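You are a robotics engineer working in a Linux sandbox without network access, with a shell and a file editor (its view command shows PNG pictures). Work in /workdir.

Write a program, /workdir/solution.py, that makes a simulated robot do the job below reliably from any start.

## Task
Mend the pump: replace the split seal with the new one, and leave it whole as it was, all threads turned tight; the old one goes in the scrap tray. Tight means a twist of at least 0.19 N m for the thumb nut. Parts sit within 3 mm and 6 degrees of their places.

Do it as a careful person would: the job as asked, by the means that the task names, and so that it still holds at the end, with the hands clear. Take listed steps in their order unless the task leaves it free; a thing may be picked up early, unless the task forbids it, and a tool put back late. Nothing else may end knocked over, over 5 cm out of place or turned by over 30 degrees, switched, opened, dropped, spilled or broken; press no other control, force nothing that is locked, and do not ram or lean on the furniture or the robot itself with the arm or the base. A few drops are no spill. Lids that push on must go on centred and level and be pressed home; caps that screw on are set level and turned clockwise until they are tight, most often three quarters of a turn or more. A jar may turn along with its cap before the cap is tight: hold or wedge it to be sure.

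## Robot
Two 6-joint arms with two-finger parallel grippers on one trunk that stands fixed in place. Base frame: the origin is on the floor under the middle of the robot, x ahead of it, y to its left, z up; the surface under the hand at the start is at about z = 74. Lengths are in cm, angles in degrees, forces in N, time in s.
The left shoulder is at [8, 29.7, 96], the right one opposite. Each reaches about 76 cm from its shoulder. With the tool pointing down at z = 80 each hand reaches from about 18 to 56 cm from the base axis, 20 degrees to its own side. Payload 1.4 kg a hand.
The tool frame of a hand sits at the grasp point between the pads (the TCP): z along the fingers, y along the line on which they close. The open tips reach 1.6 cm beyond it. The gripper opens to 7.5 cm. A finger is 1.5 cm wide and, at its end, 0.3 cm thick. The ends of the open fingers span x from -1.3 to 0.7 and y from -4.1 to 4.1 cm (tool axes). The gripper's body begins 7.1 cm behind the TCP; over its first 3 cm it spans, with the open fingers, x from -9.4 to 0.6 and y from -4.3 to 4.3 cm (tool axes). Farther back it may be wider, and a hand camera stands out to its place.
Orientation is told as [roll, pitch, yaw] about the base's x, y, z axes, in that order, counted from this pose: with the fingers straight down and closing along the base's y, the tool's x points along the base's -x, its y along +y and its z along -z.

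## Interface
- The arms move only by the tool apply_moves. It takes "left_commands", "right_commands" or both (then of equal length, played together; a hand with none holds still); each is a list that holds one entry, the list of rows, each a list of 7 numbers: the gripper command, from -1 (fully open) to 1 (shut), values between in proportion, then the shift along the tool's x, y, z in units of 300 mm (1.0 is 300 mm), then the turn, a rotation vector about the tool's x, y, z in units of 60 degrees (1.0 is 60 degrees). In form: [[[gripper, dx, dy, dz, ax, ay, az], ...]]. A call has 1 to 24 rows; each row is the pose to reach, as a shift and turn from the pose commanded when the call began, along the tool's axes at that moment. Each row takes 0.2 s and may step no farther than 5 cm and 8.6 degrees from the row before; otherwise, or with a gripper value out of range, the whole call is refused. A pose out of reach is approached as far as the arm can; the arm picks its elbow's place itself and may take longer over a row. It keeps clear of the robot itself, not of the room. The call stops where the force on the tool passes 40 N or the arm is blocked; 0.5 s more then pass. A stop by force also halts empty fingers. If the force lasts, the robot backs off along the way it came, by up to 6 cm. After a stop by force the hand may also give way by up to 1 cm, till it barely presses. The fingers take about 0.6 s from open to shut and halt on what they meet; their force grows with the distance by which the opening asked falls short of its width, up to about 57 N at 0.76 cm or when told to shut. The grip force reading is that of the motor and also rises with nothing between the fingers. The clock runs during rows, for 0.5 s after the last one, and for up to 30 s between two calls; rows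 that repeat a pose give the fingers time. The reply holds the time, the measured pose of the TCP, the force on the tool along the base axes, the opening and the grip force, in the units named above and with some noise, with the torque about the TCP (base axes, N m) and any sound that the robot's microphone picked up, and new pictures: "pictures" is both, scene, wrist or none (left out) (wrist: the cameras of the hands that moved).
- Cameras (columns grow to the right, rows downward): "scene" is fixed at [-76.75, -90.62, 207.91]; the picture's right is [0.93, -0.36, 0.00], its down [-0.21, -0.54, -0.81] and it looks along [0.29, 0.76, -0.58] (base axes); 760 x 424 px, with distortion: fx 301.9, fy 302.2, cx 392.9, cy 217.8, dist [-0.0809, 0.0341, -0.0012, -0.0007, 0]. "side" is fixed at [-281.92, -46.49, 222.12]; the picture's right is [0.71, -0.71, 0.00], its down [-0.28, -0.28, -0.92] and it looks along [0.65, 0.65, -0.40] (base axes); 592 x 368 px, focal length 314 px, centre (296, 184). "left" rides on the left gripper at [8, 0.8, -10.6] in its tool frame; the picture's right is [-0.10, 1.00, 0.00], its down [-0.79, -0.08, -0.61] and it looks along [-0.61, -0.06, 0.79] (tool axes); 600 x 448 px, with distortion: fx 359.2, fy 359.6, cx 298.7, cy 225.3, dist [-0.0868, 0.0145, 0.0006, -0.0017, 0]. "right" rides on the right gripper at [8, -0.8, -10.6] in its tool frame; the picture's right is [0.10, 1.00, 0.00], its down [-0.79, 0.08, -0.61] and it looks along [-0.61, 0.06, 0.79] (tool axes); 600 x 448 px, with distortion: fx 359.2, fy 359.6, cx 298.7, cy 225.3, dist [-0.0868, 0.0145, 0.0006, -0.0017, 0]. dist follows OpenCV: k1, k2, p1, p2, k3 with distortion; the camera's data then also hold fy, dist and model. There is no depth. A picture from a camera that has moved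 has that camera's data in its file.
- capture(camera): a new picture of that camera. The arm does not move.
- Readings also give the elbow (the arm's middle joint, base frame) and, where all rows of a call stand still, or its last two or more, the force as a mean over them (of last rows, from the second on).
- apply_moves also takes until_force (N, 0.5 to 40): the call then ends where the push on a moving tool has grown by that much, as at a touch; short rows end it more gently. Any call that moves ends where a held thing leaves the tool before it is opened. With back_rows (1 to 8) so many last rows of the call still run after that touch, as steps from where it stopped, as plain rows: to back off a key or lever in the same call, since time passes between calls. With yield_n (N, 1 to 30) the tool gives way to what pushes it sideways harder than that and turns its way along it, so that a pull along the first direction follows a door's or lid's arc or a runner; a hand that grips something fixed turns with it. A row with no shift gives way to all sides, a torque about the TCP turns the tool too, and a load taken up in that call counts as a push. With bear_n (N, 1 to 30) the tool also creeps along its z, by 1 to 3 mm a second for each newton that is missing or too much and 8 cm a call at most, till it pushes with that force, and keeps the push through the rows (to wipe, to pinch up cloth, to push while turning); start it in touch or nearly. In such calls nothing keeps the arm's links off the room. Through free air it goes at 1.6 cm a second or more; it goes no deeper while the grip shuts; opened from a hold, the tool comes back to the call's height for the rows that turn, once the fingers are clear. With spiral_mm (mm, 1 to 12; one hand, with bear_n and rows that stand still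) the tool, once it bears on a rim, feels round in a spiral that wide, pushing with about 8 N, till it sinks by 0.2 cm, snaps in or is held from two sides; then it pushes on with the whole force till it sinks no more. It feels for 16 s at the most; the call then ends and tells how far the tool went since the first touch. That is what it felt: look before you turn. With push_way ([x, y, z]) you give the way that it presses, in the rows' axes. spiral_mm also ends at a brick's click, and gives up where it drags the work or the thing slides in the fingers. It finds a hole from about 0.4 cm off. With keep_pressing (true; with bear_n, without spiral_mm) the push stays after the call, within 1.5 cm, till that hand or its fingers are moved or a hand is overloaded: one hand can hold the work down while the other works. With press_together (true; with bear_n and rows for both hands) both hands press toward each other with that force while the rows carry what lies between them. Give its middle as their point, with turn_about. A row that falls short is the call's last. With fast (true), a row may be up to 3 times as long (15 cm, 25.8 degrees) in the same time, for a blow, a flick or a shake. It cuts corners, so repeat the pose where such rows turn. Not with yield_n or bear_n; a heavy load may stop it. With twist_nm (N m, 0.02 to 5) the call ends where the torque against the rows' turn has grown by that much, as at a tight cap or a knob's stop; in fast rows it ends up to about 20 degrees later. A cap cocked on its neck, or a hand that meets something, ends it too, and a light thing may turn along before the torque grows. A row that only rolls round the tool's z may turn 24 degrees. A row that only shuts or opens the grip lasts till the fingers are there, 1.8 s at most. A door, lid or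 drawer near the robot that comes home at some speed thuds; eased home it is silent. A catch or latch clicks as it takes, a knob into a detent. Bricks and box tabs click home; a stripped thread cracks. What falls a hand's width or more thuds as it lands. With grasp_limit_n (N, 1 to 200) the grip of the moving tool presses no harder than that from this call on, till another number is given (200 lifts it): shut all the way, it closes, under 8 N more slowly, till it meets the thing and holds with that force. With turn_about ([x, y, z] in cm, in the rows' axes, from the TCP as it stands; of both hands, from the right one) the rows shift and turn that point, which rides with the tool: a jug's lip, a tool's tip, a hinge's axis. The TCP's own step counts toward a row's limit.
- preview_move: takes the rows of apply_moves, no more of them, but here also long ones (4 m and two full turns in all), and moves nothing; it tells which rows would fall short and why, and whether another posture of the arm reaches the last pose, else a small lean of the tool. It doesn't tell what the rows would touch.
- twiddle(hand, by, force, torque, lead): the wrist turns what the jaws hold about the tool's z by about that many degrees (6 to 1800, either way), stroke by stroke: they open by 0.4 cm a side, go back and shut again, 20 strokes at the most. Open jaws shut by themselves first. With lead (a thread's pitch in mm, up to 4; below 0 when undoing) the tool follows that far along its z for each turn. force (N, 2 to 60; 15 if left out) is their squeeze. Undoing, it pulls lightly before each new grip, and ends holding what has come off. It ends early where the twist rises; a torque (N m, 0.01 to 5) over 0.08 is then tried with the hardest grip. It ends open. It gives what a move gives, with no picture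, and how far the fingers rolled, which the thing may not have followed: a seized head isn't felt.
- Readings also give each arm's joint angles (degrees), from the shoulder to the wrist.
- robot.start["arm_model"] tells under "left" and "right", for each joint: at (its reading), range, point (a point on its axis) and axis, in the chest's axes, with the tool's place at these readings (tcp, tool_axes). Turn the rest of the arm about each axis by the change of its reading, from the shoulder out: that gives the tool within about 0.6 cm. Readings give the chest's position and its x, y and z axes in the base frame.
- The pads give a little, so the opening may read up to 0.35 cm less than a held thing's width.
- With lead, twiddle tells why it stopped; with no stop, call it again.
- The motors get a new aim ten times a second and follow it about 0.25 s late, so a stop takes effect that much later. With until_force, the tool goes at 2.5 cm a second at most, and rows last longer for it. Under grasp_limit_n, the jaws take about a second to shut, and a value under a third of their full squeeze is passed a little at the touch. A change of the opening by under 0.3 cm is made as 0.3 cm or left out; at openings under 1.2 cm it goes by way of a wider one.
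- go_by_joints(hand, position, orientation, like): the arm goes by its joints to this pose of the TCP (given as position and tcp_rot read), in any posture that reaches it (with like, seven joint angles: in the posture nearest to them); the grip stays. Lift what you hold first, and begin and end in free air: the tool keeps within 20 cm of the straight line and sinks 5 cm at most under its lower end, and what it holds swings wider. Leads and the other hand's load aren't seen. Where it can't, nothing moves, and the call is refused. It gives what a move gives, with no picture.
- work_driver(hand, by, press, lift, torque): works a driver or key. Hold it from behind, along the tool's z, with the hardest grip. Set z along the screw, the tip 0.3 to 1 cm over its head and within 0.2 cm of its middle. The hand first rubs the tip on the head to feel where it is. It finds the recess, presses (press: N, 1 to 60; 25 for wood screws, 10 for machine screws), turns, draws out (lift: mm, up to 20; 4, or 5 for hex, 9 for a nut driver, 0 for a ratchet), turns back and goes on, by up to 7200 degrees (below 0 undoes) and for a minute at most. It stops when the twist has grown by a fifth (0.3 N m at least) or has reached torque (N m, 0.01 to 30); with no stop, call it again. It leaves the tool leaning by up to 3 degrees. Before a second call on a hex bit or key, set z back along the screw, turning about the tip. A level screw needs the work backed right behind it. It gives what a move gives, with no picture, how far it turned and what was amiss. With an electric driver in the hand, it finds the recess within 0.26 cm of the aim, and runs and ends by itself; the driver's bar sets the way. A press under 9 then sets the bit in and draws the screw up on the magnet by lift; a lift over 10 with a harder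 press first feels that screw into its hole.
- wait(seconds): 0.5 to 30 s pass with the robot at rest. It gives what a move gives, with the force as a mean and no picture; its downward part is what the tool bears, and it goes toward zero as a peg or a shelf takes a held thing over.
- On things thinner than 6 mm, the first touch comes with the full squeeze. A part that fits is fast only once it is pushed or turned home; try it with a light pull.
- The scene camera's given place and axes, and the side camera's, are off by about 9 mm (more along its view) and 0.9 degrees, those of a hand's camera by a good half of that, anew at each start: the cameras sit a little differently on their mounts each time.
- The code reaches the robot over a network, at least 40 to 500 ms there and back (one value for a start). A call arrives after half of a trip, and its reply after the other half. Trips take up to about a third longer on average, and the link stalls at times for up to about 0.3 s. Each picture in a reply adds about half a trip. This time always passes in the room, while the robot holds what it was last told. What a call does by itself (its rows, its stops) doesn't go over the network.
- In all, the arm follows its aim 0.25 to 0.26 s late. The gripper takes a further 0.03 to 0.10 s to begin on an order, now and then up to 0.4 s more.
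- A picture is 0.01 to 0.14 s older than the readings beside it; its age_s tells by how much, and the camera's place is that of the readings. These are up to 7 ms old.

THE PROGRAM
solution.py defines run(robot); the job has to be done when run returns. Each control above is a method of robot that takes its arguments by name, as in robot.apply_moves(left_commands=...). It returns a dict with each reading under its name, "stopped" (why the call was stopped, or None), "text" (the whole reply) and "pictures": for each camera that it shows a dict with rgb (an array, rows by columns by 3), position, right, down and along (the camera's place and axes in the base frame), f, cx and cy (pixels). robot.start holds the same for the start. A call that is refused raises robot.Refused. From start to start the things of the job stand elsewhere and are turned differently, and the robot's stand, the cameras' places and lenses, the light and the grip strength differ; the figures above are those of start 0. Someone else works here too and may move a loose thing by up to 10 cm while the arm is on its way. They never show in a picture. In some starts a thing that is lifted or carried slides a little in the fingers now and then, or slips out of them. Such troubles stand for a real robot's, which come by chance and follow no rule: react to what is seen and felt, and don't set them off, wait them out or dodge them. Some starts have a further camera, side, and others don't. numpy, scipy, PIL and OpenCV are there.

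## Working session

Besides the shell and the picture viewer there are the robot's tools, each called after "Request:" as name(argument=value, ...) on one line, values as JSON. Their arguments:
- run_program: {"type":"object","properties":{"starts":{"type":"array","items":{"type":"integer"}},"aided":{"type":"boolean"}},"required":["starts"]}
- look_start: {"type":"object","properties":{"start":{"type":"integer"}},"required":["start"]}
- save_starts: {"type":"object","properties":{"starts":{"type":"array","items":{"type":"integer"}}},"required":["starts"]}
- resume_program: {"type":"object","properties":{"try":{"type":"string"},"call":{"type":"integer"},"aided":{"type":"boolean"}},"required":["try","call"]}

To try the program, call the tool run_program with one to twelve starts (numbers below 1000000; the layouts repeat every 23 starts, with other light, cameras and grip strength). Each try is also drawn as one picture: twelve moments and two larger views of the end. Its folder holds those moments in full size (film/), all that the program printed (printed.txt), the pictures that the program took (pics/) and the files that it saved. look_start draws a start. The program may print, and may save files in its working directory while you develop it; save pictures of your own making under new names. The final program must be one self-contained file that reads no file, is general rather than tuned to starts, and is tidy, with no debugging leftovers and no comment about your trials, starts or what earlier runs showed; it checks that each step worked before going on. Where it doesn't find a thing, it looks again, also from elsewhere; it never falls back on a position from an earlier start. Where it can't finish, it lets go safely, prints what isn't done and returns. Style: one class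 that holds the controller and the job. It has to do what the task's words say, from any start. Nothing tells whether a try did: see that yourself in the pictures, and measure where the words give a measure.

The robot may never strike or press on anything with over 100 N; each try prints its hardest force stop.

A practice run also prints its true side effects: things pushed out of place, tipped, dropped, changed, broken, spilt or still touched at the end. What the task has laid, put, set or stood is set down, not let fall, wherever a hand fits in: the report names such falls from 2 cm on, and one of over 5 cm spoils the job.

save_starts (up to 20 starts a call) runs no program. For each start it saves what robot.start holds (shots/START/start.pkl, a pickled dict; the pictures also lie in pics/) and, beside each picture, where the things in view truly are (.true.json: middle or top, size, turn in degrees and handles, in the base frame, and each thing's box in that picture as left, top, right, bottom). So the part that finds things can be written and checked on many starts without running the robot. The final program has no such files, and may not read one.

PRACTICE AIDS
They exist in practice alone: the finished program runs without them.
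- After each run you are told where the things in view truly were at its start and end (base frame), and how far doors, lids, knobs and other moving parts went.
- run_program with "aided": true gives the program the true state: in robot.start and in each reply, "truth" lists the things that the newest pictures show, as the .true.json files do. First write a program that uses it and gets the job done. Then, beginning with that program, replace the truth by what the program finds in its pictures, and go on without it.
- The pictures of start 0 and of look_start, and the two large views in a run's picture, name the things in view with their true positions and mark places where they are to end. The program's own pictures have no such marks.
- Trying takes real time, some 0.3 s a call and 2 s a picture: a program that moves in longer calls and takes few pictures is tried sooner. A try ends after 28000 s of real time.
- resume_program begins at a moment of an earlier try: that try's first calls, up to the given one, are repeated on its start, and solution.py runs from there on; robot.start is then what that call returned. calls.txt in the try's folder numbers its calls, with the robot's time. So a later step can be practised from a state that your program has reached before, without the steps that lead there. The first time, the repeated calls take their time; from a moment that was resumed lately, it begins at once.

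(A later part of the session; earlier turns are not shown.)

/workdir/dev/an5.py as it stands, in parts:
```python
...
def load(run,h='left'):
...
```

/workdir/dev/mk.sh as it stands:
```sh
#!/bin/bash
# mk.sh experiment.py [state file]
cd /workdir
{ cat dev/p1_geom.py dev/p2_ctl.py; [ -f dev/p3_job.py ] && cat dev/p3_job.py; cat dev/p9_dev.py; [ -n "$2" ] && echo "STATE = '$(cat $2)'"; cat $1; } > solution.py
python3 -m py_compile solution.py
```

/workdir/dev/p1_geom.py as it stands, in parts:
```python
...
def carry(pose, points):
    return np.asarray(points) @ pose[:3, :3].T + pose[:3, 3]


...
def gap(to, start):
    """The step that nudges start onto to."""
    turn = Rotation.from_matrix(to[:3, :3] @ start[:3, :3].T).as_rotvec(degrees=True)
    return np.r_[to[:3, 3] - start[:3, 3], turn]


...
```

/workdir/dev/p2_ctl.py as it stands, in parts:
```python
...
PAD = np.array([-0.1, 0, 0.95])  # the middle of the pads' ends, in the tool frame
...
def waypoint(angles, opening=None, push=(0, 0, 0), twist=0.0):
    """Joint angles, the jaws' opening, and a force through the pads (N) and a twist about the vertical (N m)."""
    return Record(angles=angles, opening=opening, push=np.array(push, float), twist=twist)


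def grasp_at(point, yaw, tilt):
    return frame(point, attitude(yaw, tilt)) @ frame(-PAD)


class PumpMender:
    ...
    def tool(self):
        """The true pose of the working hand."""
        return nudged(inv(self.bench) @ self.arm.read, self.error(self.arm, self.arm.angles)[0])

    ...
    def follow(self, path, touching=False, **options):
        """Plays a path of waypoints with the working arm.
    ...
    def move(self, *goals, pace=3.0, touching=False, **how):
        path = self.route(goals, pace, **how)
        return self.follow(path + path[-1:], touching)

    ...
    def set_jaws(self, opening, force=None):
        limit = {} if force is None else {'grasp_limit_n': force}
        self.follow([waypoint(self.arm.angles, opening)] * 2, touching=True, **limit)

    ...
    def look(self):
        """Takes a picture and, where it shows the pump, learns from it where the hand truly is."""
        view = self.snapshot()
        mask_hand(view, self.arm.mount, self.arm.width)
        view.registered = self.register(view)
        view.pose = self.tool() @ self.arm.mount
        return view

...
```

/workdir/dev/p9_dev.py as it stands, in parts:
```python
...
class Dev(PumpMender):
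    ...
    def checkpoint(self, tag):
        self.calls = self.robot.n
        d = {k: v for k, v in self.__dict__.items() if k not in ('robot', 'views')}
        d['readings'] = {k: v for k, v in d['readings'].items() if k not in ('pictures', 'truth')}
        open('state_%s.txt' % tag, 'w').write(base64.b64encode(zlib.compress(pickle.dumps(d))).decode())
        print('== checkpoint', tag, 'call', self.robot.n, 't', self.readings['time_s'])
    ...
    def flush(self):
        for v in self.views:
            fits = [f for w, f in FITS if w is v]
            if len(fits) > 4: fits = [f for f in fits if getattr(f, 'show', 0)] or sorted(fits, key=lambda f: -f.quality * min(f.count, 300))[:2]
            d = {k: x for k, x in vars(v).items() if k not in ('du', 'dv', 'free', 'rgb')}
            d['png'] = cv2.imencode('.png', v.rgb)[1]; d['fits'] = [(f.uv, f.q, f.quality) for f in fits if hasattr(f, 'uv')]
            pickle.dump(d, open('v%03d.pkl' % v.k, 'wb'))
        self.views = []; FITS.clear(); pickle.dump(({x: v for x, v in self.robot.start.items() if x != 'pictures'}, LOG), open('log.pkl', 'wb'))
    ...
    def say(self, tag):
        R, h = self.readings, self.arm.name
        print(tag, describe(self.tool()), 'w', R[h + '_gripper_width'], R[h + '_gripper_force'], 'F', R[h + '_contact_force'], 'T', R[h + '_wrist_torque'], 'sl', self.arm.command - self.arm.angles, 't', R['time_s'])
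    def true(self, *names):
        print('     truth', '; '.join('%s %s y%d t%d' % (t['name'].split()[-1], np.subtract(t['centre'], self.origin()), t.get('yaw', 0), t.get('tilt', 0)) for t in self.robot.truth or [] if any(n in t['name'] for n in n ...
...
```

```bash
cd /workdir; cat dev/p2_ctl.py dev/p3_job.py dev/p9_dev.py
```

```text
# ---------------------------------------------------------------- the job

BOARD_HEIGHT = 74.8
OPEN = 7.5
SEATS = {'old seal': (SEAL, (0, 0, 3.2)), 'cylinder': (CYLINDER, (0, 0, 4.2)), 'piston': (PISTON, (0, 0, 5.0)),
         'bush': (BUSH, (0, 0, 10.0)), 'yoke': (YOKE, (0, 0, 11.6)),
         'left nut': (NUT, (0, STUD_Y, 12.6)), 'right nut': (NUT, (0, -STUD_Y, 12.6))}
PAD = np.array([-0.1, 0, 0.95])  # the middle of the pads' ends, in the tool frame
ELBOW_UP = np.array([0, 30, 90, 50, 90, 0.0])


def waypoint(angles, opening=None, push=(0, 0, 0), twist=0.0):
    """Joint angles, the jaws' opening, and a force through the pads (N) and a twist about the vertical (N m)."""
    return Record(angles=angles, opening=opening, push=np.array(push, float), twist=twist)


def grasp_at(point, yaw, tilt):
    return frame(point, attitude(yaw, tilt)) @ frame(-PAD)


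class PumpMender:
    """Drives the arms, keeps track of where the hands and the parts are, and mends the pump."""

    def __init__(self, robot):
        self.robot, self.readings = robot, robot.start
        self.arms = {name: self.make_arm(name) for name in ('left', 'right')}
        self.arm = self.arms['left']
        self.bench = frame((0, 0, BOARD_HEIGHT))
        self.parts = {name: Record(name=name, shape=shape, pose=frame(seat), seated=True)
                      for name, (shape, seat) in SEATS.items()}

    def make_arm(self, name):
        model, chest = self.readings['arm_model'][name], np.array(self.readings['chest position'])
        axes = np.array(model['axis'])[JOINTS]
        tool = frame(chest + model['tcp'], Rotation.from_matrix(np.transpose(model['tool_axes'])).as_matrix())
        chain = Record(at=np.array(model['at'])[JOINTS], range=np.array(model['range'])[JOINTS], tool=tool,
                       points=chest + np.array(model['point'])[JOINTS], axes=axes / norm(axes, axis=1)[:, None])
        arm = Record(name=name, chain=chain, load=np.zeros(6), doubt=np.full(6, 0.2), opening=OPEN, sightings=[],
                     travel=0.0, angles=chain.at, held=None, grip=None)
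        self.update(arm)
        arm.command = arm.angles
        arm.given_mount = arm.mount = inv(arm.read) @ picture_pose(self.readings['pictures'][name])
        return arm

    # ------------------------------------------------------------ where the hand is

    def update(self, arm, read=None):
        """Takes in the newest readings of an arm."""
        if read is None:
            roll, pitch, yaw = self.readings[f'{arm.name}_tcp_rot']
            read = frame(self.readings[f'{arm.name}_position'], attitude(yaw, -pitch, roll))
        angles, _ = inverse(arm.chain, read, np.array(self.readings[f'{arm.name}_joint angles'])[JOINTS], -2)
        arm.travel += norm(angles - arm.angles)
        arm.read, arm.angles, arm.width = read, angles, self.readings[f'{arm.name}_gripper_width']

    def error_sources(self, arm, angles):
        """How each lasting error (bench, joint zeros, camera mount) at its usual size shifts the tool."""
        tool, jacobian = forward(arm.chain, angles)
        tool = inv(self.bench) @ tool
        bench = np.eye(6)
        bench[:3, 3:] = np.radians(np.cross(np.eye(3), tool[:3, 3])).T
        joints = np.kron(np.eye(2), self.bench[:3, :3].T) @ jacobian
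        mount = np.vstack([np.zeros((3, 3)), tool[:3, :3]])
        return np.hstack([bench * (0.7, 0.7, 0.5, 0.2, 0.2, 1.5), joints * (0.5, 0.7, 0.7, 2, 2, 2), 0.4 * mount])

    def error(self, arm, angles):
        """The step from the read to the true tool pose and its covariance: a regression on the sightings."""
        known = sorted(arm.sightings, key=lambda s: norm(s.angles - angles) + 0.01 * (arm.travel - s.travel))[:14]
        postures = np.array([angles, *(s.angles for s in known)])
        travels = np.array([arm.travel + norm(angles - arm.angles), *(s.travel for s in known)])
        sources = np.vstack([self.error_sources(arm, angles), *(s.sources for s in known)])
        near = np.exp(-0.5 * (norm(postures[:, None] - postures, axis=2) / 25) ** 2)
        recent = np.exp(-np.abs(travels[:, None] - travels) / 8)
        cov = (sources @ sources.T + np.kron(near, spread(0.12, 0.12, 0.12, 0.35, 0.35, 0.35))
               + np.kron(recent, spread(0.05, 0.05, 0.05, 0.15, 0.15, 0.15)))
        if not known:
            return np.zeros(6), cov
        gain = np.linalg.solve(cov[6:, 6:] + block_diag(*(s.noise for s in known)), cov[6:, :6]).T
        return gain @ np.concatenate([s.step for s in known]), cov[:6, :6] - gain @ cov[6:, :6]

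    def tool(self):
        """The true pose of the working hand."""
        return nudged(inv(self.bench) @ self.arm.read, self.error(self.arm, self.arm.angles)[0])

    def aim(self, goal, seed):
        """The joint angles that have to be read for the hand to truly be at goal."""
        angles, _ = inverse(self.arm.chain, self.bench @ goal, seed, 1.5)
        return inverse(self.arm.chain, self.bench @ nudged(goal, -self.error(self.arm, angles)[0]), angles, 1.5)[0]

    def reaches(self, goal, arm=None):
        arm = arm or self.arm
        read = self.bench @ nudged(goal, -self.error(arm, arm.angles)[0])
        angles, miss = inverse(arm.chain, read, ELBOW_UP, 5)
        return miss < 0.02 and angles[2] > 25

    # ------------------------------------------------------------ moving

    def follow(self, path, touching=False, **options):
        """Plays a path of waypoints with the working arm.

        A joint stays put until its command is a dead band away from it, so the command leads each joint by
        that much the way it is to go. The joints are springs, so a push is made by leading them further.
        """
        arm, longest = self.arm, (14, 25) if options.get('fast') else (4.8, 8.4)
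        target = arm.angles + arm.load
        band = dead_band(arm.chain, arm.angles)
        lead, run, rows = np.clip((arm.command - target) / band, -1, 1), np.zeros(6), []
        last = start = forward(arm.chain, arm.command)[0]
        for point in path:
            tool, jacobian = forward(arm.chain, point.angles)
            twist = np.cross(tool[:3, :3] @ PAD, point.push) / 100 + (0, 0, point.twist)
            arm.load = jacobian.T @ np.r_[np.degrees(point.push) / 100, twist] / STIFFNESS
            change, target = point.angles + arm.load - target, point.angles + arm.load
            run = np.where(np.abs(change) > 0.02, np.where(run * change > 0, run, 0) + change, run)
            lead = np.clip(lead + 14 * change, -1, 1)
            arm.command = np.clip(target + lead * dead_band(arm.chain, point.angles), *arm.chain.range.T)
            arm.opening = arm.opening if point.opening is None else point.opening
            step = gap(forward(arm.chain, arm.command)[0], last)
            count = 1 + int(max(norm(step[:3]) / longest[0], norm(step[3:]) / longest[1]))
            for _ in range(count):
                last = nudged(last, step / count)
                rows.append((last, arm.opening))
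        before = arm.angles
        for first in range(0, len(rows), 24):
            shifts = [(gap(inv(start) @ pose, np.eye(4)), opening) for pose, opening in rows[first:first + 24]]
            commands = [[1 - 2 * opening / OPEN, *(shift / (30, 30, 30, 60, 60, 60)).round(6).tolist()]
                        for shift, opening in shifts]
            self.readings = self.robot.apply_moves(**{f'{arm.name}_commands': [commands]}, pictures='none', **options)
            self.update(arm)
            start = rows[first:first + 24][-1][0]
            if self.readings['stopped'] or 'out of reach' in self.readings['text']:
                arm.command, arm.load, arm.doubt = arm.angles, np.zeros(6), np.ones(6)
                return False
        arm.doubt = arm.doubt + 3e-4 * norm(arm.angles - before)
        if not touching:
            self.learn_sag(run)
        return True

    def learn_sag(self, run):
        """In free air a joint that has just run far lies a dead band behind its command; the rest is sag."""
        arm = self.arm
        band, slack, sliding = dead_band(arm.chain, arm.angles), arm.command - arm.angles, np.abs(run) > 1
        gain = sliding * arm.doubt / (arm.doubt + 0.04)
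        slack = slack - gain * (slack - np.sign(run) * band)
        arm.command = arm.angles + np.clip(slack, -band - 0.5, band + 0.5)
        arm.doubt = (1 - gain) * arm.doubt

    def route(self, goals, pace=3.0, start=None, **how):
        """Waypoints through the goals in straight lines, by pace cm a row."""
        path, angles = [], self.arm.angles if start is None else start
        for goal in goals:
            last, end = forward(self.arm.chain, angles)[0], self.aim(goal, angles)
            step = gap(forward(self.arm.chain, end)[0], last)
            count = 1 + int(max(norm(step[:3]) / pace, norm(step[3:]) / min(7, 5 * pace)))
            for k in range(1, count + 1):
                angles, _ = inverse(self.arm.chain, nudged(last, step * k / count), angles, 1.5)
                path.append(waypoint(angles, **how))
        return path

    def move(self, *goals, pace=3.0, touching=False, **how):
        path = self.route(goals, pace, **how)
        return self.follow(path + path[-1:], touching)

    def shifted(self, shift, turn=0.0, point=PAD):
        """Joint angles that shift a point of the tool a little and turn it about the vertical.

        Only the shoulder and the wrist are used: their friction spoils the level position the least.
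        """
        tool, jacobian = forward(self.arm.chain, self.arm.angles)
        flow = jacobian[:3] + np.radians(np.cross(jacobian[3:].T, tool[:3, :3] @ point)).T
        used, change = [1, 3, 4, 5], np.zeros(6)
        change[used] = np.linalg.solve(np.vstack([flow, jacobian[5]])[:, used], np.r_[self.bench[:3, :3] @ shift, turn])
        return self.arm.angles + change

    def set_jaws(self, opening, force=None):
        limit = {} if force is None else {'grasp_limit_n': force}
        self.follow([waypoint(self.arm.angles, opening)] * 2, touching=True, **limit)

    # ------------------------------------------------------------ seeing

    def pump_shape(self):
        return BLOCK + [solid for part in self.parts.values() if part.seated for solid in placed(part.shape, part.pose)]

    def held_shape(self, tool):
        return placed(self.arm.held.shape, tool @ self.arm.grip) if self.arm.held else []

    def snapshot(self):
        arm = self.arm
        picture = self.robot.capture(camera=arm.name)['pictures'][arm.name]
        self.update(arm, picture_pose(picture) @ inv(arm.given_mount))
        return make_view(picture)

    def look(self):
        """Takes a picture and, where it shows the pump, learns from it where the hand truly is."""
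        view = self.snapshot()
        mask_hand(view, self.arm.mount, self.arm.width)
        view.registered = self.register(view)
        view.pose = self.tool() @ self.arm.mount
        return view

    def fit_pump(self, view, tool, prior):
        shape, held = self.pump_shape(), self.held_shape(tool)
        return fit_edges(view, lambda eye: seen_edges(shape, eye, held),
                         lambda step: inv(nudged(tool, step) @ self.arm.mount), prior)

    def register(self, view):
        arm, tool = self.arm, self.tool()
        prior = 2 * self.error(arm, arm.angles)[1]
        fit = self.fit_pump(view, tool, prior)
        if fit.count < 150 or fit.quality < 0.38:
            return False
        noise = inv(inv(fit.cov) - 0.99 * inv(prior))
        step = gap(nudged(tool, noise @ inv(fit.cov) @ fit.step), inv(self.bench) @ arm.read)
        arm.sightings.append(Record(angles=arm.angles, travel=arm.travel, step=step, noise=noise,
                                    sources=self.error_sources(arm, arm.angles)))
        return True

    def calibrate_mount(self):
        """Finds where the camera sits on the hand from the look of the open fingers."""
        view = self.snapshot()
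        self.arm.mount, quality = fit_mount(view, self.arm.given_mount, self.arm.width)
        mask_hand(view, self.arm.mount, self.arm.width)
        return view if quality > 0.7 else None

    def find_pump(self):
        """Sets the bench frame: tries the pump's model at each patch with the colour of the old seal."""
        for x, y, yaw in ((29, 12, 0), (27, 22, 15), (28, 6, -25), (22, 14, 0)):
            self.bench = frame((0, 0, BOARD_HEIGHT))
            self.move(frame((x, y, 25), attitude(yaw, 22)), opening=OPEN)
            view = self.calibrate_mount()
            if view is None:
                continue
            tool, found = self.tool(), []
            view.pose = tool @ self.arm.mount
            for patch in blobs(view, 'orange'):
                points = on_level(view, patch, 3.8)[:, :2]
                if np.ptp(points, axis=0).max() > 9 or np.ptp(points, axis=0).max() < 2:
                    continue
                centre = np.array([points[:, 0].min() + 2.6, np.mean([points[:, 1].min(), points[:, 1].max()]), 0])
                for turn in (0, -10, 10):
                    guess = inv(frame(centre, rot((0, 0, turn)))) @ tool
                    fit = self.fit_pump(view, guess, spread(0.8, 0.8, 0.6, 2, 2, 3))
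                    if fit.count > 500:
                        found.append((fit.quality, tool @ inv(nudged(guess, fit.step))))
            quality, pump = max(found, key=lambda entry: entry[0], default=(0, None))
            if quality > 0.48:
                seal = carry(pump, (0, 0, 3.8))
                self.bench = frame((seal[0], seal[1], BOARD_HEIGHT), rot((0, 0, gap(pump, np.eye(4))[5])))
                if self.register(view):
                    return
        raise RuntimeError('the pump was not found')

    # ------------------------------------------------------------ nuts

    def swing(self, centre):
        """The headings between which the hand can turn about an upright axis."""
        ends = []
        for side in (-10, 10):
            yaw = -20
            while abs(yaw + 20) < 100 and self.reaches(grasp_at(centre + (0, 0, 1.5), yaw + side, 20)):
                yaw += side
            ends.append(yaw)
        return ends

    def arc(self, centre, start, end, pace, **how):
        """Waypoints that turn the hand about an upright axis, by pace degrees a row."""
        path, angles = [], ELBOW_UP
        for yaw in np.linspace(start, end, 1 + int(np.ceil(abs(end - start) / pace)))[1:]:
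            angles = self.aim(grasp_at(centre, yaw, 20), angles)
            path.append(waypoint(angles, **how))
        return path

    def stroke(self, centre, start, end, regrip, force, pace=20, **how):
        """Turns the nut at centre; with regrip the open jaws first go back from the end of the last stroke."""
        path = [waypoint(self.arm.angles)]
        if regrip:
            path += [waypoint(self.arm.angles, 3.8), *self.arc(centre, end, start, 23)]
            path.append(path[-1])
        path += [waypoint(path[-1].angles, 1.8), *self.arc(centre, start, end, pace, **how)]
        self.follow(path, touching=True, fast=True, grasp_limit_n=force)


# ======================= development only =======================
import pickle, os, sys, base64, zlib, time
np.set_printoptions(precision=2, suppress=True, linewidth=200)
_fit_edges = fit_edges
FITS = []; LOG = []
def fit_edges(view, edges_from, place, prior, **kw):
    f = _fit_edges(view, edges_from, place, prior, **kw)
    pose = place(f.step); E = edges_from(inv(pose)[:3, 3]) if f.count else []
    if len(E):
        E = E[sample(view.free, project(view, carry(pose, E[None, :, :3])))[0] > .99]
    if len(E):
        uv, n = project_edges(view, pose, E); f.uv = uv; f.q = match_edges(view, uv, n, 1.)[2]
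    FITS.append((view, f))
    return f
def describe(T):
    r = Rotation.from_matrix(T[:3, :3] @ np.diag([-1., 1, -1])).as_euler('xyz', degrees=True)
    return '%s yaw %.1f tilt %.1f roll %.1f' % (T[:3, 3], r[2], -r[1], r[0])
class Proxy:
    def __init__(s, robot): s.r = robot; s.n = 0; s.start = robot.start; s.Refused = robot.Refused; s.truth = robot.start.get('truth')
    def __getattr__(s, k):
        f = getattr(s.r, k)
        def g(*a, **kw):
            s.n += 1; r = f(*a, **kw); s.truth = r.get('truth', s.truth)
            LOG.append((k, kw, {x: v for x, v in r.items() if x not in ('pictures', 'truth', 'text')}))
            if r.get('stopped'): print('   [call %d stopped: %s]' % (s.n, r['stopped']))
            extra = [l for l in r.get('text', '').split('\n') if not l.startswith(('left_', 'right_', 'time_s', 'chest', 'taken', 'left joints allow', 'right joints allow'))]
            if extra: print('   [call %d] %s' % (s.n, ' | '.join(extra)))
            return r
        return g
class Dev(PumpMender):
    VERBOSE = True
    def __init__(self, robot):
        robot = Proxy(robot); self.k = 0; self.views = []
        if 'arm_model' in robot.start and not globals().get('STATE'):
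            super().__init__(robot)
        else:
            self.__dict__.update(pickle.loads(zlib.decompress(base64.b64decode(STATE))))
            self.robot = robot; robot.n = self.calls
            if 'left_position' in robot.start: self.readings = robot.start
    def checkpoint(self, tag):
        self.calls = self.robot.n
        d = {k: v for k, v in self.__dict__.items() if k not in ('robot', 'views')}
        d['readings'] = {k: v for k, v in d['readings'].items() if k not in ('pictures', 'truth')}
        open('state_%s.txt' % tag, 'w').write(base64.b64encode(zlib.compress(pickle.dumps(d))).decode())
        print('== checkpoint', tag, 'call', self.robot.n, 't', self.readings['time_s'])
    def snapshot(self):
        self.flush(); v = super().snapshot(); self.k += 1; v.k = self.k; self.views.append(v)
        v.meta = dict(read=self.arm.read, angles=self.arm.angles, width=self.arm.width, call=self.robot.n, arm=self.arm.name, travel=self.arm.travel)
        return v
    def flush(self):
        for v in self.views:
            fits = [f for w, f in FITS if w is v]
            if len(fits) > 4: fits = [f for f in fits if getattr(f, 'show', 0)] or sorted(fits, key=lambda f: -f.quality * min(f.count, 300))[:2]
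            d = {k: x for k, x in vars(v).items() if k not in ('du', 'dv', 'free', 'rgb')}
            d['png'] = cv2.imencode('.png', v.rgb)[1]; d['fits'] = [(f.uv, f.q, f.quality) for f in fits if hasattr(f, 'uv')]
            pickle.dump(d, open('v%03d.pkl' % v.k, 'wb'))
        self.views = []; FITS.clear(); pickle.dump(({x: v for x, v in self.robot.start.items() if x != 'pictures'}, LOG), open('log.pkl', 'wb'))
    def register(self, view):
        before = self.tool(); view.meta.update(tool0=before, cov0=self.error(self.arm, self.arm.angles)[1], mount=self.arm.mount, bench=self.bench, pump=self.pump_shape(), held=self.held_shape(np.eye(4)))
        ok = super().register(view); f = FITS[-1][1]; f.show = 1
        if self.VERBOSE: print('  v%d reg %s q %.2f n %d step %s sd %s' % (view.k, ok, f.quality, f.count, f.step, np.sqrt(f.cov.diagonal())))
        return ok
    def say(self, tag):
        R, h = self.readings, self.arm.name
        print(tag, describe(self.tool()), 'w', R[h + '_gripper_width'], R[h + '_gripper_force'], 'F', R[h + '_contact_force'], 'T', R[h + '_wrist_torque'], 'sl', self.arm.command - self.arm.angles, 't', R['time_s'])
    def true(self, *names):
        print('     truth', '; '.join('%s %s y%d t%d' % (t['name'].split()[-1], np.subtract(t['centre'], self.origin()), t.get('yaw', 0), t.get('tilt', 0)) for t in self.robot.truth or [] if any(n in t['name'] for n in names) and 'centre' in t))
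    def origin(self):
        for t in self.robot.truth or []:
            if t['name'] == 'valve block': self.org = np.array([*t['centre'][:2], 74.8])
        return getattr(self, 'org', np.zeros(3))
```

```bash
cd /workdir; for f in e8 e10 e11 show reach reach2; do echo "#### $f"; cat dev/$f.py; done; python3 - <<'E'
import json
d=json.load(open('/workdir/shots/0/pics/000_scene.true.json')) if __import__('os').path.exists('/workdir/shots/0/pics/000_scene.true.json') else None
print(d)
E
ls shots/0 shots/0/* | head -30
```

```text
#### e8
def nuts(d): return [(t['centre'], t['yaw']) for t in d.robot.truth if 'nut' in t['name']]
def run(robot):
    d = Dev(robot); d.VERBOSE = False
    try:
        d.find_pump(); print(d.bench[:3, 3], gap(d.bench, np.eye(4))[5])
        g = grasp_at((-7, 0, 18), 0, 20); d.move(g, opening=3.8); d.look(); print('miss', gap(g, d.tool()))
        for name, park in (('left nut', (-10, 13)), ('right nut', (-10, 19))):
            nut = d.parts[name]; N = carry(nut.pose, (0, 0, 1.1))
            lo, hi = d.swing(N); print(name, lo, hi)
            for yaw in (hi, (lo + hi) / 2, lo):
                g = grasp_at(N + (0, 0, 3), yaw, 20); d.move(g, opening=3.8); d.look(); print('miss', gap(g, d.tool()), d.arm.command - d.arm.angles)
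            g = grasp_at(N, lo, 20); d.move(g, pace=1); d.look(); print('miss', gap(g, d.tool()), d.arm.command - d.arm.angles)
            d.checkpoint(name[0] + 'nut'); total = 0
            for k in range(20):
                C = N + (0, 0, min(0.75, total / 360 * .125))
                d.stroke(C, lo, hi, k > 0, 25, push=(0, 0, 3)); total += hi - lo
                miss = carry(d.tool(), PAD) - C; R = d.readings
                if k % 3 == 0 or miss[2] > .5: d.look()
                print(total, 'miss', miss, 'w', R['left_gripper_width'], R['left_gripper_force'], 'F', R['left_contact_force'], R['left_wrist_torque'][2], 't', R['time_s'], nuts(d) if k % 3 == 0 else '')
                if miss[2] > .5: break
            nut.seated = False
            d.move(grasp_at(C + (0, 0, 3.5), hi, 20), pace=1.5); d.look(); print(nuts(d))
            d.move(grasp_at(C + (0, 0, 3.5), 0, 20)); d.look()
            d.checkpoint(name[0] + 'off')
            d.move(grasp_at((*park, 17), 0, 20), grasp_at((*park, 3), 0, 20), pace=4); d.look()
            d.move(grasp_at((*park, 0.8), 0, 20), pace=1, touching=True); d.say('down'); d.look(); print(nuts(d))
            d.set_jaws(4.5); d.move(grasp_at((*park, 6), 0, 20)); d.look(); print(nuts(d))
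            d.move(grasp_at((*park, 17), 0, 20), pace=4)
        d.checkpoint('parked')
    finally:
        d.flush()
#### e10
def run(robot):
    d = Dev(robot); d.VERBOSE = False; P = d.parts
    ALL = ('piston', 'spacer', 'bush', 'yoke', 'cylinder', 'split')
    try:
        R = np.array([0, 0, 13.9])
        d.move(grasp_at(R + (-2, 0, 4), 0, 20), opening=3.0); d.look()
        g = grasp_at(R, 0, 20); d.move(g, pace=1.5); d.look(); print('miss', gap(g, d.tool()))
        d.set_jaws(0, 30); d.say('shut'); d.look(); d.true(*ALL)
        d.checkpoint('rod')
        for n in ('piston', 'bush', 'yoke'): P[n].seated = False
        for h in (1.5, 3, 5, 7.5):
            g = grasp_at(R + (0, 0, h), 0, 20); d.move(g, pace=0.7, touching=True); d.look(); d.say('up %.1f' % h); d.true(*ALL)
        d.checkpoint('stack')
        d.move(grasp_at((-7, 0, 21.5), 0, 20), grasp_at((-7, 14, 21), 0, 20), grasp_at((2, 25, 12), 0, 20)); d.look(); d.true(*ALL)
        d.move(grasp_at((2, 25, 8.5), 0, 20), pace=0.8, touching=True); d.look(); d.say('down'); d.true(*ALL)
        d.set_jaws(3); d.move(grasp_at((2, 25, 13), 0, 20), pace=1.5); d.look(); d.true(*ALL)
        C = np.array([0, 0, 9.3])
        d.move(grasp_at((0, 12, 18), -45, 20), grasp_at((0, 0, 17), -90, 20), opening=6.2); d.look()
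        d.move(grasp_at(C + (0, 0, 3), -90, 20), pace=1.5); d.look()
        g = grasp_at(C, -90, 20); d.move(g, pace=1.5); d.look(); print('miss', gap(g, d.tool()))
        d.set_jaws(0, 20); d.say('shut'); d.look(); d.true(*ALL)
        d.checkpoint('cyl')
        P['cylinder'].seated = False
        for h in (1, 2.5, 4):
            g = grasp_at(C + (0, 0, h), -90, 20); d.move(g, pace=0.7, touching=True); d.look(); d.say('up %.1f' % h); d.true('cyl', 'split')
        d.checkpoint('cylup')
    finally:
        d.flush()
#### e11
def run(robot):
    d = Dev(robot); d.VERBOSE = True; P = d.parts; arm = d.arm
    try:
        T = 38; S = np.array([0, 0, 4.1])
        d.move(grasp_at((-3, 0, 18), -80, 20), grasp_at((-7, 0, 16), 0, 30), grasp_at((-7, 0, 10), 0, T), opening=6); d.look()
        d.move(grasp_at((-3.5, 0, 6.5), 0, T), pace=2); d.look()
        g = grasp_at(S + (0, 0, 1.6), 0, T); d.move(g, pace=1); d.look(); print('miss', gap(g, d.tool())); d.say('above')
        d.checkpoint('above')
        g = grasp_at(S, 0, T); d.move(g, pace=0.7, touching=True); d.look(); print('miss', gap(g, d.tool())); d.say('at')
        for f in (4, 10, 30):
            d.set_jaws(3.5, f); d.follow([waypoint(arm.angles)] * 3, touching=True); d.say('shut %d' % f); d.look()
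        d.checkpoint('gripped')
        P['old seal'].seated = False; q = arm.angles; p0 = carry(d.tool(), PAD)
        for f in range(3, 31, 3):
            d.follow([waypoint(q, push=(0, 0, f))] * 2, touching=True); d.say('pull %d' % f)
            if carry(d.tool(), PAD)[2] - p0[2] > 1.2: break
        d.look(); d.true('split')
        d.move(grasp_at((0, 0, 7.5), 0, T), grasp_at((-6, 0, 8), 0, T), pace=1.5); d.look(); d.true('split'); d.say('out')
        d.checkpoint('out')
    finally:
        d.flush()
#### show
import sys,pickle,numpy as np,cv2,glob
# show.py run cols scale crop(u0,u1,v0,v1|all) ids... ; rotated upright
run,cols,sc,crop=sys.argv[1],int(sys.argv[2]),float(sys.argv[3]),sys.argv[4]
ids=[]
for a in sys.argv[5:]:
    ids+=list(range(int(a.split('-')[0]),int(a.split('-')[1])+1)) if '-' in a else [int(a)]
u0,u1,v0,v1=(0,600,0,448) if crop=='all' else map(int,crop.split(','))
ims=[]
for k in ids:
    try: d=pickle.load(open(f'runs/{run}/v{k:03d}.pkl','rb'))
    except FileNotFoundError: continue
    im=cv2.resize(np.ascontiguousarray(cv2.imdecode(d['png'],1)[v0:v1,u0:u1,::-1]),None,fx=sc,fy=sc,interpolation=cv2.INTER_CUBIC if sc>1 else cv2.INTER_AREA)
    import os
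    for uv,q,Q in ([] if os.environ.get('RAW') else d['fits']):
        for p,a in zip(uv,q):
            x,y=((p-(u0,v0)+.5)*sc-.5).round().astype(int)
            if 0<=x<im.shape[1] and 0<=y<im.shape[0]: im[y:y+1+(sc>1.5),x:x+1+(sc>1.5)]=(0,255,0) if a>.3 else (0,0,255)
    im=np.ascontiguousarray(im[::-1,::-1]);cv2.putText(im,str(k),(3,14),0,.5,(0,255,255),1);ims.append(im)
while len(ims)%cols: ims.append(ims[0]*0)
cv2.imwrite('pics/s.png',np.vstack([np.hstack(ims[i:i+cols]) for i in range(0,len(ims),cols)]))
#### reach
import sys,pickle; sys.path.insert(0,'dev')
exec(open('dev/p1_geom.py').read()); exec(open('dev/p2_ctl.py').read())
np.set_printoptions(precision=2,suppress=True,linewidth=200)
class R: start=pickle.load(open('shots/0/start.pkl','rb'))
P=PumpMender(R)
def ok(h,p,yaw,tilt,m=4):
    c=P.arms[h].chain
    q,e=inverse(c,frame(p,attitude(yaw,tilt)),np.array([0,30,90,50,90,0.]),m); return e<.02 and q[2]>20
if __name__=='__main__':
  for tilt in (10,15,20,25,30):
    print('tilt',tilt)
    for px,py in((49,21),(49,16),(49,6),(44,1),(39,6),(39,11),(44,21)):
        o=[]
        for dy in(4.5,-4.5):
          for z in (89,92):
            ys=[y for y in range(-150,151,10) if ok('left',(px,py+dy,z),y,tilt)]
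            o.append((ys[0],ys[-1],len(ys)) if ys else None)
        print('  ',px,py,o)
#### reach2
exec(open('dev/reach.py').read().split('if __name__')[0])
import copy
def q4(h,p,yaw,tilt,roll=0):
    c=copy.copy(P.arms[h].chain); c.range=c.range.copy(); c.range[3]=(-120,130)
    q,e=inverse(c,frame(p,attitude(yaw,tilt,roll)),np.array([0,40,80,50,90,0.]),0); return q if e<.02 else None
f=lambda q:'   none   ' if q is None else '(%3.0f %3.0f %3.0f)'%tuple(q[1:4])
if __name__=='__main__':
  for px,py in((49,21),(49,16),(49,11),(49,6),(44,1),(44,6),(44,11),(39,6),(44,21)):
    print(px,py,'L',*[f(q4('left',(px+1.2,py,z),0,0)) for z in (79.6,82.5,86,90.5)],'R',*[f(q4('right',(px+1.2,py,z),0,0)) for z in (79.6,)],'| H',f(q4('left',(px-1.5,py,79.5),0,58)),f(q4('right',(px-1.5,py,79.5),0,58)))
  print(P.arms['left'].chain.range)
{'time_s': 0.0, 'things': [{'name': 'new seal', 'centre': [52.9, 2.8, 75.3], 'size': [5.2, 5.2, 1.0], 'yaw': 132.0, 'tilt': 0, 'foot_top_z': [74.8, 75.8], 'box': [533, 266, 542, 274]}, {'name': 'pump cylinder', 'centre': [49.0, 16.0, 82.2], 'size': [4.6, 4.6, 6.4], 'yaw': -90.0, 'tilt': 0, 'foot_top_z': [79.0, 85.4], 'box': [517, 246, 526, 256]}, {'name': 'pump piston', 'centre': [49.0, 16.0, 85.0], 'size': [3.5, 3.5, 10.4], 'yaw': -90.0, 'tilt': 0, 'foot_top_z': [79.8, 90.2], 'box': [518, 239, 526, 254]}, {'name': 'stroke spacer', 'centre': [49.0, 16.0, 82.2], 'size': [2.2, 2.2, 1.6], 'yaw': -90.0, 'tilt': 0, 'foot_top_z': [81.4, 83.0]}, {'name': 'guide bush', 'centre': [49.0, 16.0, 86.0], 'size': [4.6, 4.6, 2.4], 'yaw': -90.0, 'tilt': 0, 'foot_top_z': [84.8, 87.2]}, {'name': 'pump yoke', 'centre': [49.0, 16.0, 86.9], 'size': [11.8, 3.4, 1.0], 'yaw': -90.0, 'tilt': 0, 'foot_top_z': [86.4, 87.4], 'box': [516, 238, 532, 251]}, {'name': 'thumb nut', 'centre':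 [49.0, 20.5, 88.2], 'size': [2.7, 2.7, 1.6], 'yaw': -90.0, 'tilt': 0, 'foot_top_z': [87.4, 89.0]}, {'name': 'split seal', 'centre': [49.0, 16.0, 78.5], 'size': [5.2, 5.2, 1.0], 'yaw': -90.0, 'tilt': 0, 'foot_top_z': [78.0, 79.0]}, {'name': 'scrap tray', 'top': [58.0, -10.5, 75.2], 'size': [9.6, 8.6], 'yaw': -90.0}, {'name': 'orange cloth', 'centre': [44.4, -32.3, 76.5], 'corners': [[44.2, -42.6, 74.9], [53.1, -28.5, 74.7], [38.3, -24.0, 74.5], [33.2, -31.7, 76.9]], 'top_z': 80.4, 'own_corners': [[53.0, -29.8, 74.5], [51.2, -36.8, 74.5], [47.8, -36.5, 75.0], [38.3, -24.0, 74.5]], 'lies_open': 0.26, 'box': [550, 303, 587, 336]}, {'name': 'cloth tray', 'centre': [46.0, -32.5, 75.2], 'size': [22.0, 21.0, 2.5], 'yaw': -90.0, 'tilt': 0, 'foot_top_z': [74.0, 76.5], 'box': [543, 296, 605, 343]}, {'name': 'scrap tray', 'centre': [58.0, -10.5, 76.2], 'size': [11.0, 10.0, 2.8], 'yaw': -90.0, 'tilt': 0, 'foot_top_z': [74.8, 77.6], 'box': [555, 279, 571, 292]}, {'name': 'valve block', 'centre': [49.0, 16.0, 81.8], 'size': [15.6, 7.2, 14.0], 'yaw': -90.0, 'tilt': 0, 'foot_top_z': [74.8, 88.8], 'box': [509, 242, 530, 266]}, {'name': 'service board', 'centre': [49.0, 16.0, 74.4], 'size': [68.0, 32.0, 0.8], 'yaw': -90.0, 'tilt': 0, 'foot_top_z': [74.0, 74.8], 'box': [477, 224, 575, 305]}]}
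shots/0/start.pkl

shots/0:
pics
start.pkl

shots/0/pics:
000_left.json
000_left.png
000_left.true.json
000_right.json
000_right.png
000_right.true.json
000_scene.json
000_scene.png
000_scene.true.json
000_side.json
000_side.png
000_side.true.json
```

View /workdir/start0/pics/000_left.png

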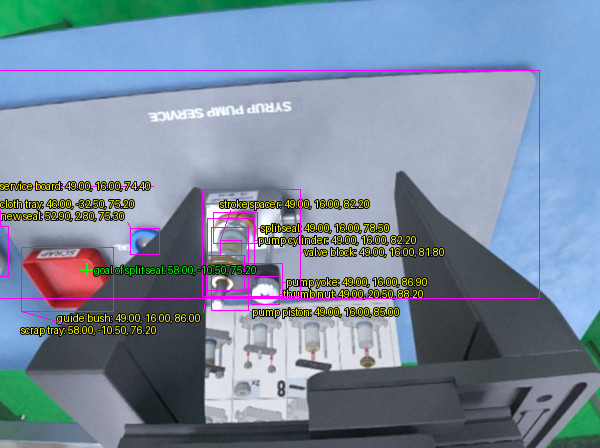

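```bash
cd /workdir; cat runs/013_start0/printed.txt | cut -c1-220 | head -50; RAW=1 python3 dev/show.py 013_start0 3 0.9 all 1-9; ls runs/013_start0
```

```text
  v48 reg True q 0.53 n 690 step [ 0.14  0.14 -0.07  0.14 -0.03  0.15] sd [0.05 0.05 0.04 0.17 0.32 0.27]
  v49 reg True q 0.55 n 606 step [-0.01 -0.09 -0.07  0.32 -0.21 -0.28] sd [0.03 0.03 0.02 0.16 0.25 0.21]
  v50 reg False q 0.15 n 583 step [-0.03 -0.04 -0.03  0.07  0.1   0.04] sd [0.04 0.02 0.03 0.23 0.32 0.32]
miss [-0.25 -0.04 -0.84  0.13  0.9  -0.08]
above [-0.42  0.04  7.22] yaw 0.2 tilt 38.9 roll -0.2 w 6.02 0.1 F [-7.2, 1.1, 5.5] T [0.06, -0.41, 0.1] sl [-0.18  1.45 -0.49  0.2  -0.71 -0.36] t 233.4
== checkpoint above call 118 t 233.4
  v51 reg False q 0.15 n 549 step [-0.07 -0.   -0.04 -0.17 -0.18  0.1 ] sd [0.04 0.02 0.02 0.19 0.31 0.3 ]
miss [-1.29  0.23 -1.38  0.84  3.17 -0.33]
at [ 0.62 -0.23  6.17] yaw 1.1 tilt 41.2 roll -1.1 w 6.02 0.1 F [-2.7, 0.0, 7.5] T [0.24, -0.35, 0.14] sl [ 0.05  1.93  1.09  1.02 -1.08  0.26] t 235.3
shut 4 [ 0.63 -0.17  6.05] yaw 0.9 tilt 41.3 roll -0.9 w 5.1 5.5 F [-3.7, -0.3, 3.7] T [0.23, -0.38, 0.07] sl [ 0.05  0.64  0.47  0.59 -0.51  0.39] t 237.7
  v52 reg False q 0.15 n 563 step [-0.13  0.05 -0.13  0.02 -0.2   0.02] sd [0.04 0.02 0.02 0.19 0.31 0.31]
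shut 10 [ 0.63 -0.17  6.05] yaw 0.9 tilt 41.2 roll -0.9 w 5.1 6.3 F [-3.2, 0.8, 4.5] T [0.12, -0.39, 0.03] sl [ 0.05  0.64  0.47  0.59 -0.51  0.39] t 240.1
  v53 reg False q 0.15 n 563 step [-0.13  0.04 -0.14 -0.03 -0.15  0.04] sd [0.04 0.02 0.02 0.19 0.31 0.31]
shut 30 [ 0.63 -0.16  6.05] yaw 0.9 tilt 41.2 roll -0.9 w 5.1 27.6 F [-4.7, 1.3, 3.1] T [0.08, -0.42, 0.03] sl [ 0.06  0.64  0.43  0.6  -0.51  0.4 ] t 242.5
  v54 reg False q 0.14 n 564 step [-0.13  0.04 -0.14 -0.01 -0.15  0.03] sd [0.04 0.02 0.02 0.19 0.32 0.31]
== checkpoint gripped call 129 t 242.5
pull 3 [ 0.8  -0.1   6.24] yaw 1.0 tilt 41.6 roll -0.7 w 5.1 28.0 F [-5.0, 1.6, -3.2] T [-0.02, -0.32, 0.01] sl [ 0.1  -1.78 -1.19 -2.65  0.64  0.44] t 243.8
pull 6 [ 0.82 -0.16  6.35] yaw 1.0 tilt 41.7 roll -0.7 w 5.1 27.9 F [-2.7, 1.8, -7.2] T [-0.11, -0.32, -0.1] sl [ 0.12 -2.63 -1.79 -5.02  0.95  0.4 ] t 244.8
pull 9 [ 0.91 -0.09  6.44] yaw 1.1 tilt 41.9 roll -0.7 w 5.1 27.6 F [-5.3, 0.8, -6.2] T [0.0, -0.2, -0.02] sl [-0.07 -3.5  -2.48 -7.15  0.87  0.39] t 245.7
pull 12 [ 1.   -0.14  6.56] yaw 1.2 tilt 42.0 roll -0.9 w 5.1 27.9 F [-5.8, 1.1, -9.1] T [-0.01, -0.16, 0.03] sl [ 0.11 -4.4  -2.98 -9.5   0.71  0.46] t 246.7
pull 15 [ 1.1  -0.21  6.89] yaw 1.2 tilt 42.5 roll -0.9 w 5.1 27.6 F [-5.8, 0.9, -10.4] T [-0.05, 0.01, -0.04] sl [  0.16  -4.93  -3.68 -11.69   1.36   0.5 ] t 247.7
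pull 18 [ 1.54 -0.08  7.63] yaw 2.0 tilt 43.6 roll -1.5 w 5.1 28.1 F [-4.3, 1.2, -10.2] T [0.0, 0.13, 0.02] sl [  0.25  -5.07  -4.31 -13.54   1.2    0.52] t 248.6
  v55 reg False q 0.10 n 385 step [-0.02  0.04 -0.11  0.09 -0.03 -0.1 ] sd [0.04 0.02 0.03 0.26 0.35 0.35]
     truth seal [-0.6  0.   5.4] y-90 t13
  v56 reg False q 0.13 n 503 step [ 0.08  0.08  0.09  0.28 -0.03 -0.08] sd [0.06 0.06 0.05 0.27 0.35 0.31]
     truth seal [-0.6 -0.1  5.4] y-88 t17
out [-5.96  0.16  7.41] yaw 2.8 tilt 38.6 roll -1.1 w 5.1 27.3 F [7.7, -1.7, -10.9] T [-0.19, -0.63, 0.06] sl [ 0.63 -0.96  0.49  0.74  0.21 -0.59] t 251.7
== checkpoint out call 138 t 251.7
calls.txt
film
film.png
log.pkl
pics
printed.txt
solution.py
state_above.txt
state_gripped.txt
state_out.txt
v048.pkl
v049.pkl
v050.pkl
v051.pkl
v052.pkl
v053.pkl
v054.pkl
v055.pkl
v056.pklTraceback (most recent call last):
  File "/workdir/dev/show.py", line 20, in <module>
    cv2.imwrite('pics/s.png',np.vstack([np.hstack(ims[i:i+cols]) for i in range(0,len(ims),cols)]))
                             ~~~~~~~~~^^^^^^^^^^^^^^^^^^^^^^^^^^^^^^^^^^^^^^^^^^^^^^^^^^^^^^^^^^^^
    return _nx.concatenate(arrs, 0, dtype=dtype, casting=casting)
           ~~~~~~~~~~~~~~~^^^^^^^^^^^^^^^^^^^^^^^^^^^^^^^^^^^^^^^
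ValueError: need at least one array to concatenate
```

View /workdir/pics/s.png

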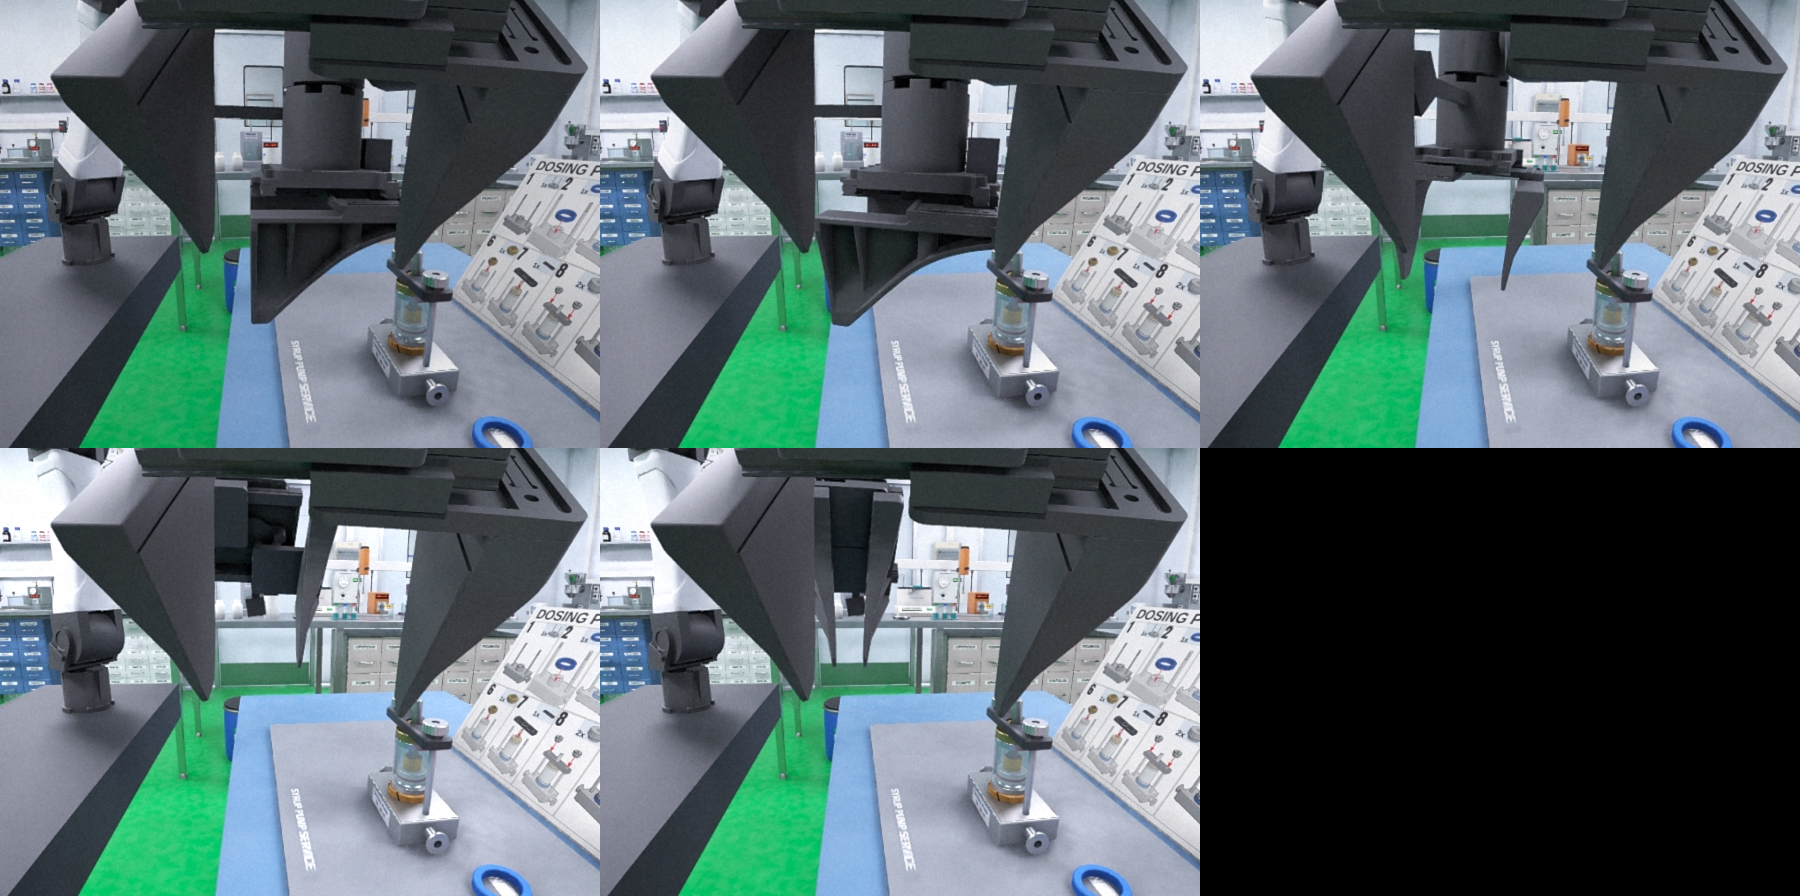

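```bash
cd /workdir; cat > dev/e12.py <<'E'
def run(robot):
    d = Dev(robot); d.VERBOSE = True; P = d.parts; arm = d.arm
    try:
        T = 19.5; S = np.array([0, -0.45, 4.3])
        d.move(grasp_at(S + (0, 0, 6), -90, T), opening=6.4); d.look()
        g = grasp_at(S + (0, 0, 2.2), -90, T); d.move(g, pace=1.5); d.look(); print('miss', gap(g, d.tool())); d.say('above')
        for h in (1.2, 0.6, 0):
            g = grasp_at(S + (0, 0, h), -90, T); d.move(g, pace=0.7, touching=True); d.look(); print('miss', gap(g, d.tool())); d.say('at')
        d.set_jaws(3.5, 30); d.follow([waypoint(arm.angles)] * 3, touching=True); d.say('shut'); d.look(); d.true('split', 'block')
        d.checkpoint('gripped')
        P['old seal'].seated = False; q = arm.angles; p0 = carry(d.tool(), PAD)
        for f in range(2, 31, 2):
            d.follow([waypoint(q, push=(0, 0, f))] * 2, touching=True); d.say('pull %d' % f)
            d.look(); d.true('split', 'block')
            if carry(d.tool(), PAD)[2] - p0[2] > 1.2: break
        d.move(grasp_at(S + (0, 0, 5), -90, T), pace=1.5); d.look(); d.true('split', 'block'); d.say('out')
        d.checkpoint('out')
    finally:
        d.flush()
E
dev/mk.sh dev/e12.py runs/012_start0/state_cylup.txt
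```

```text
(no output)
```

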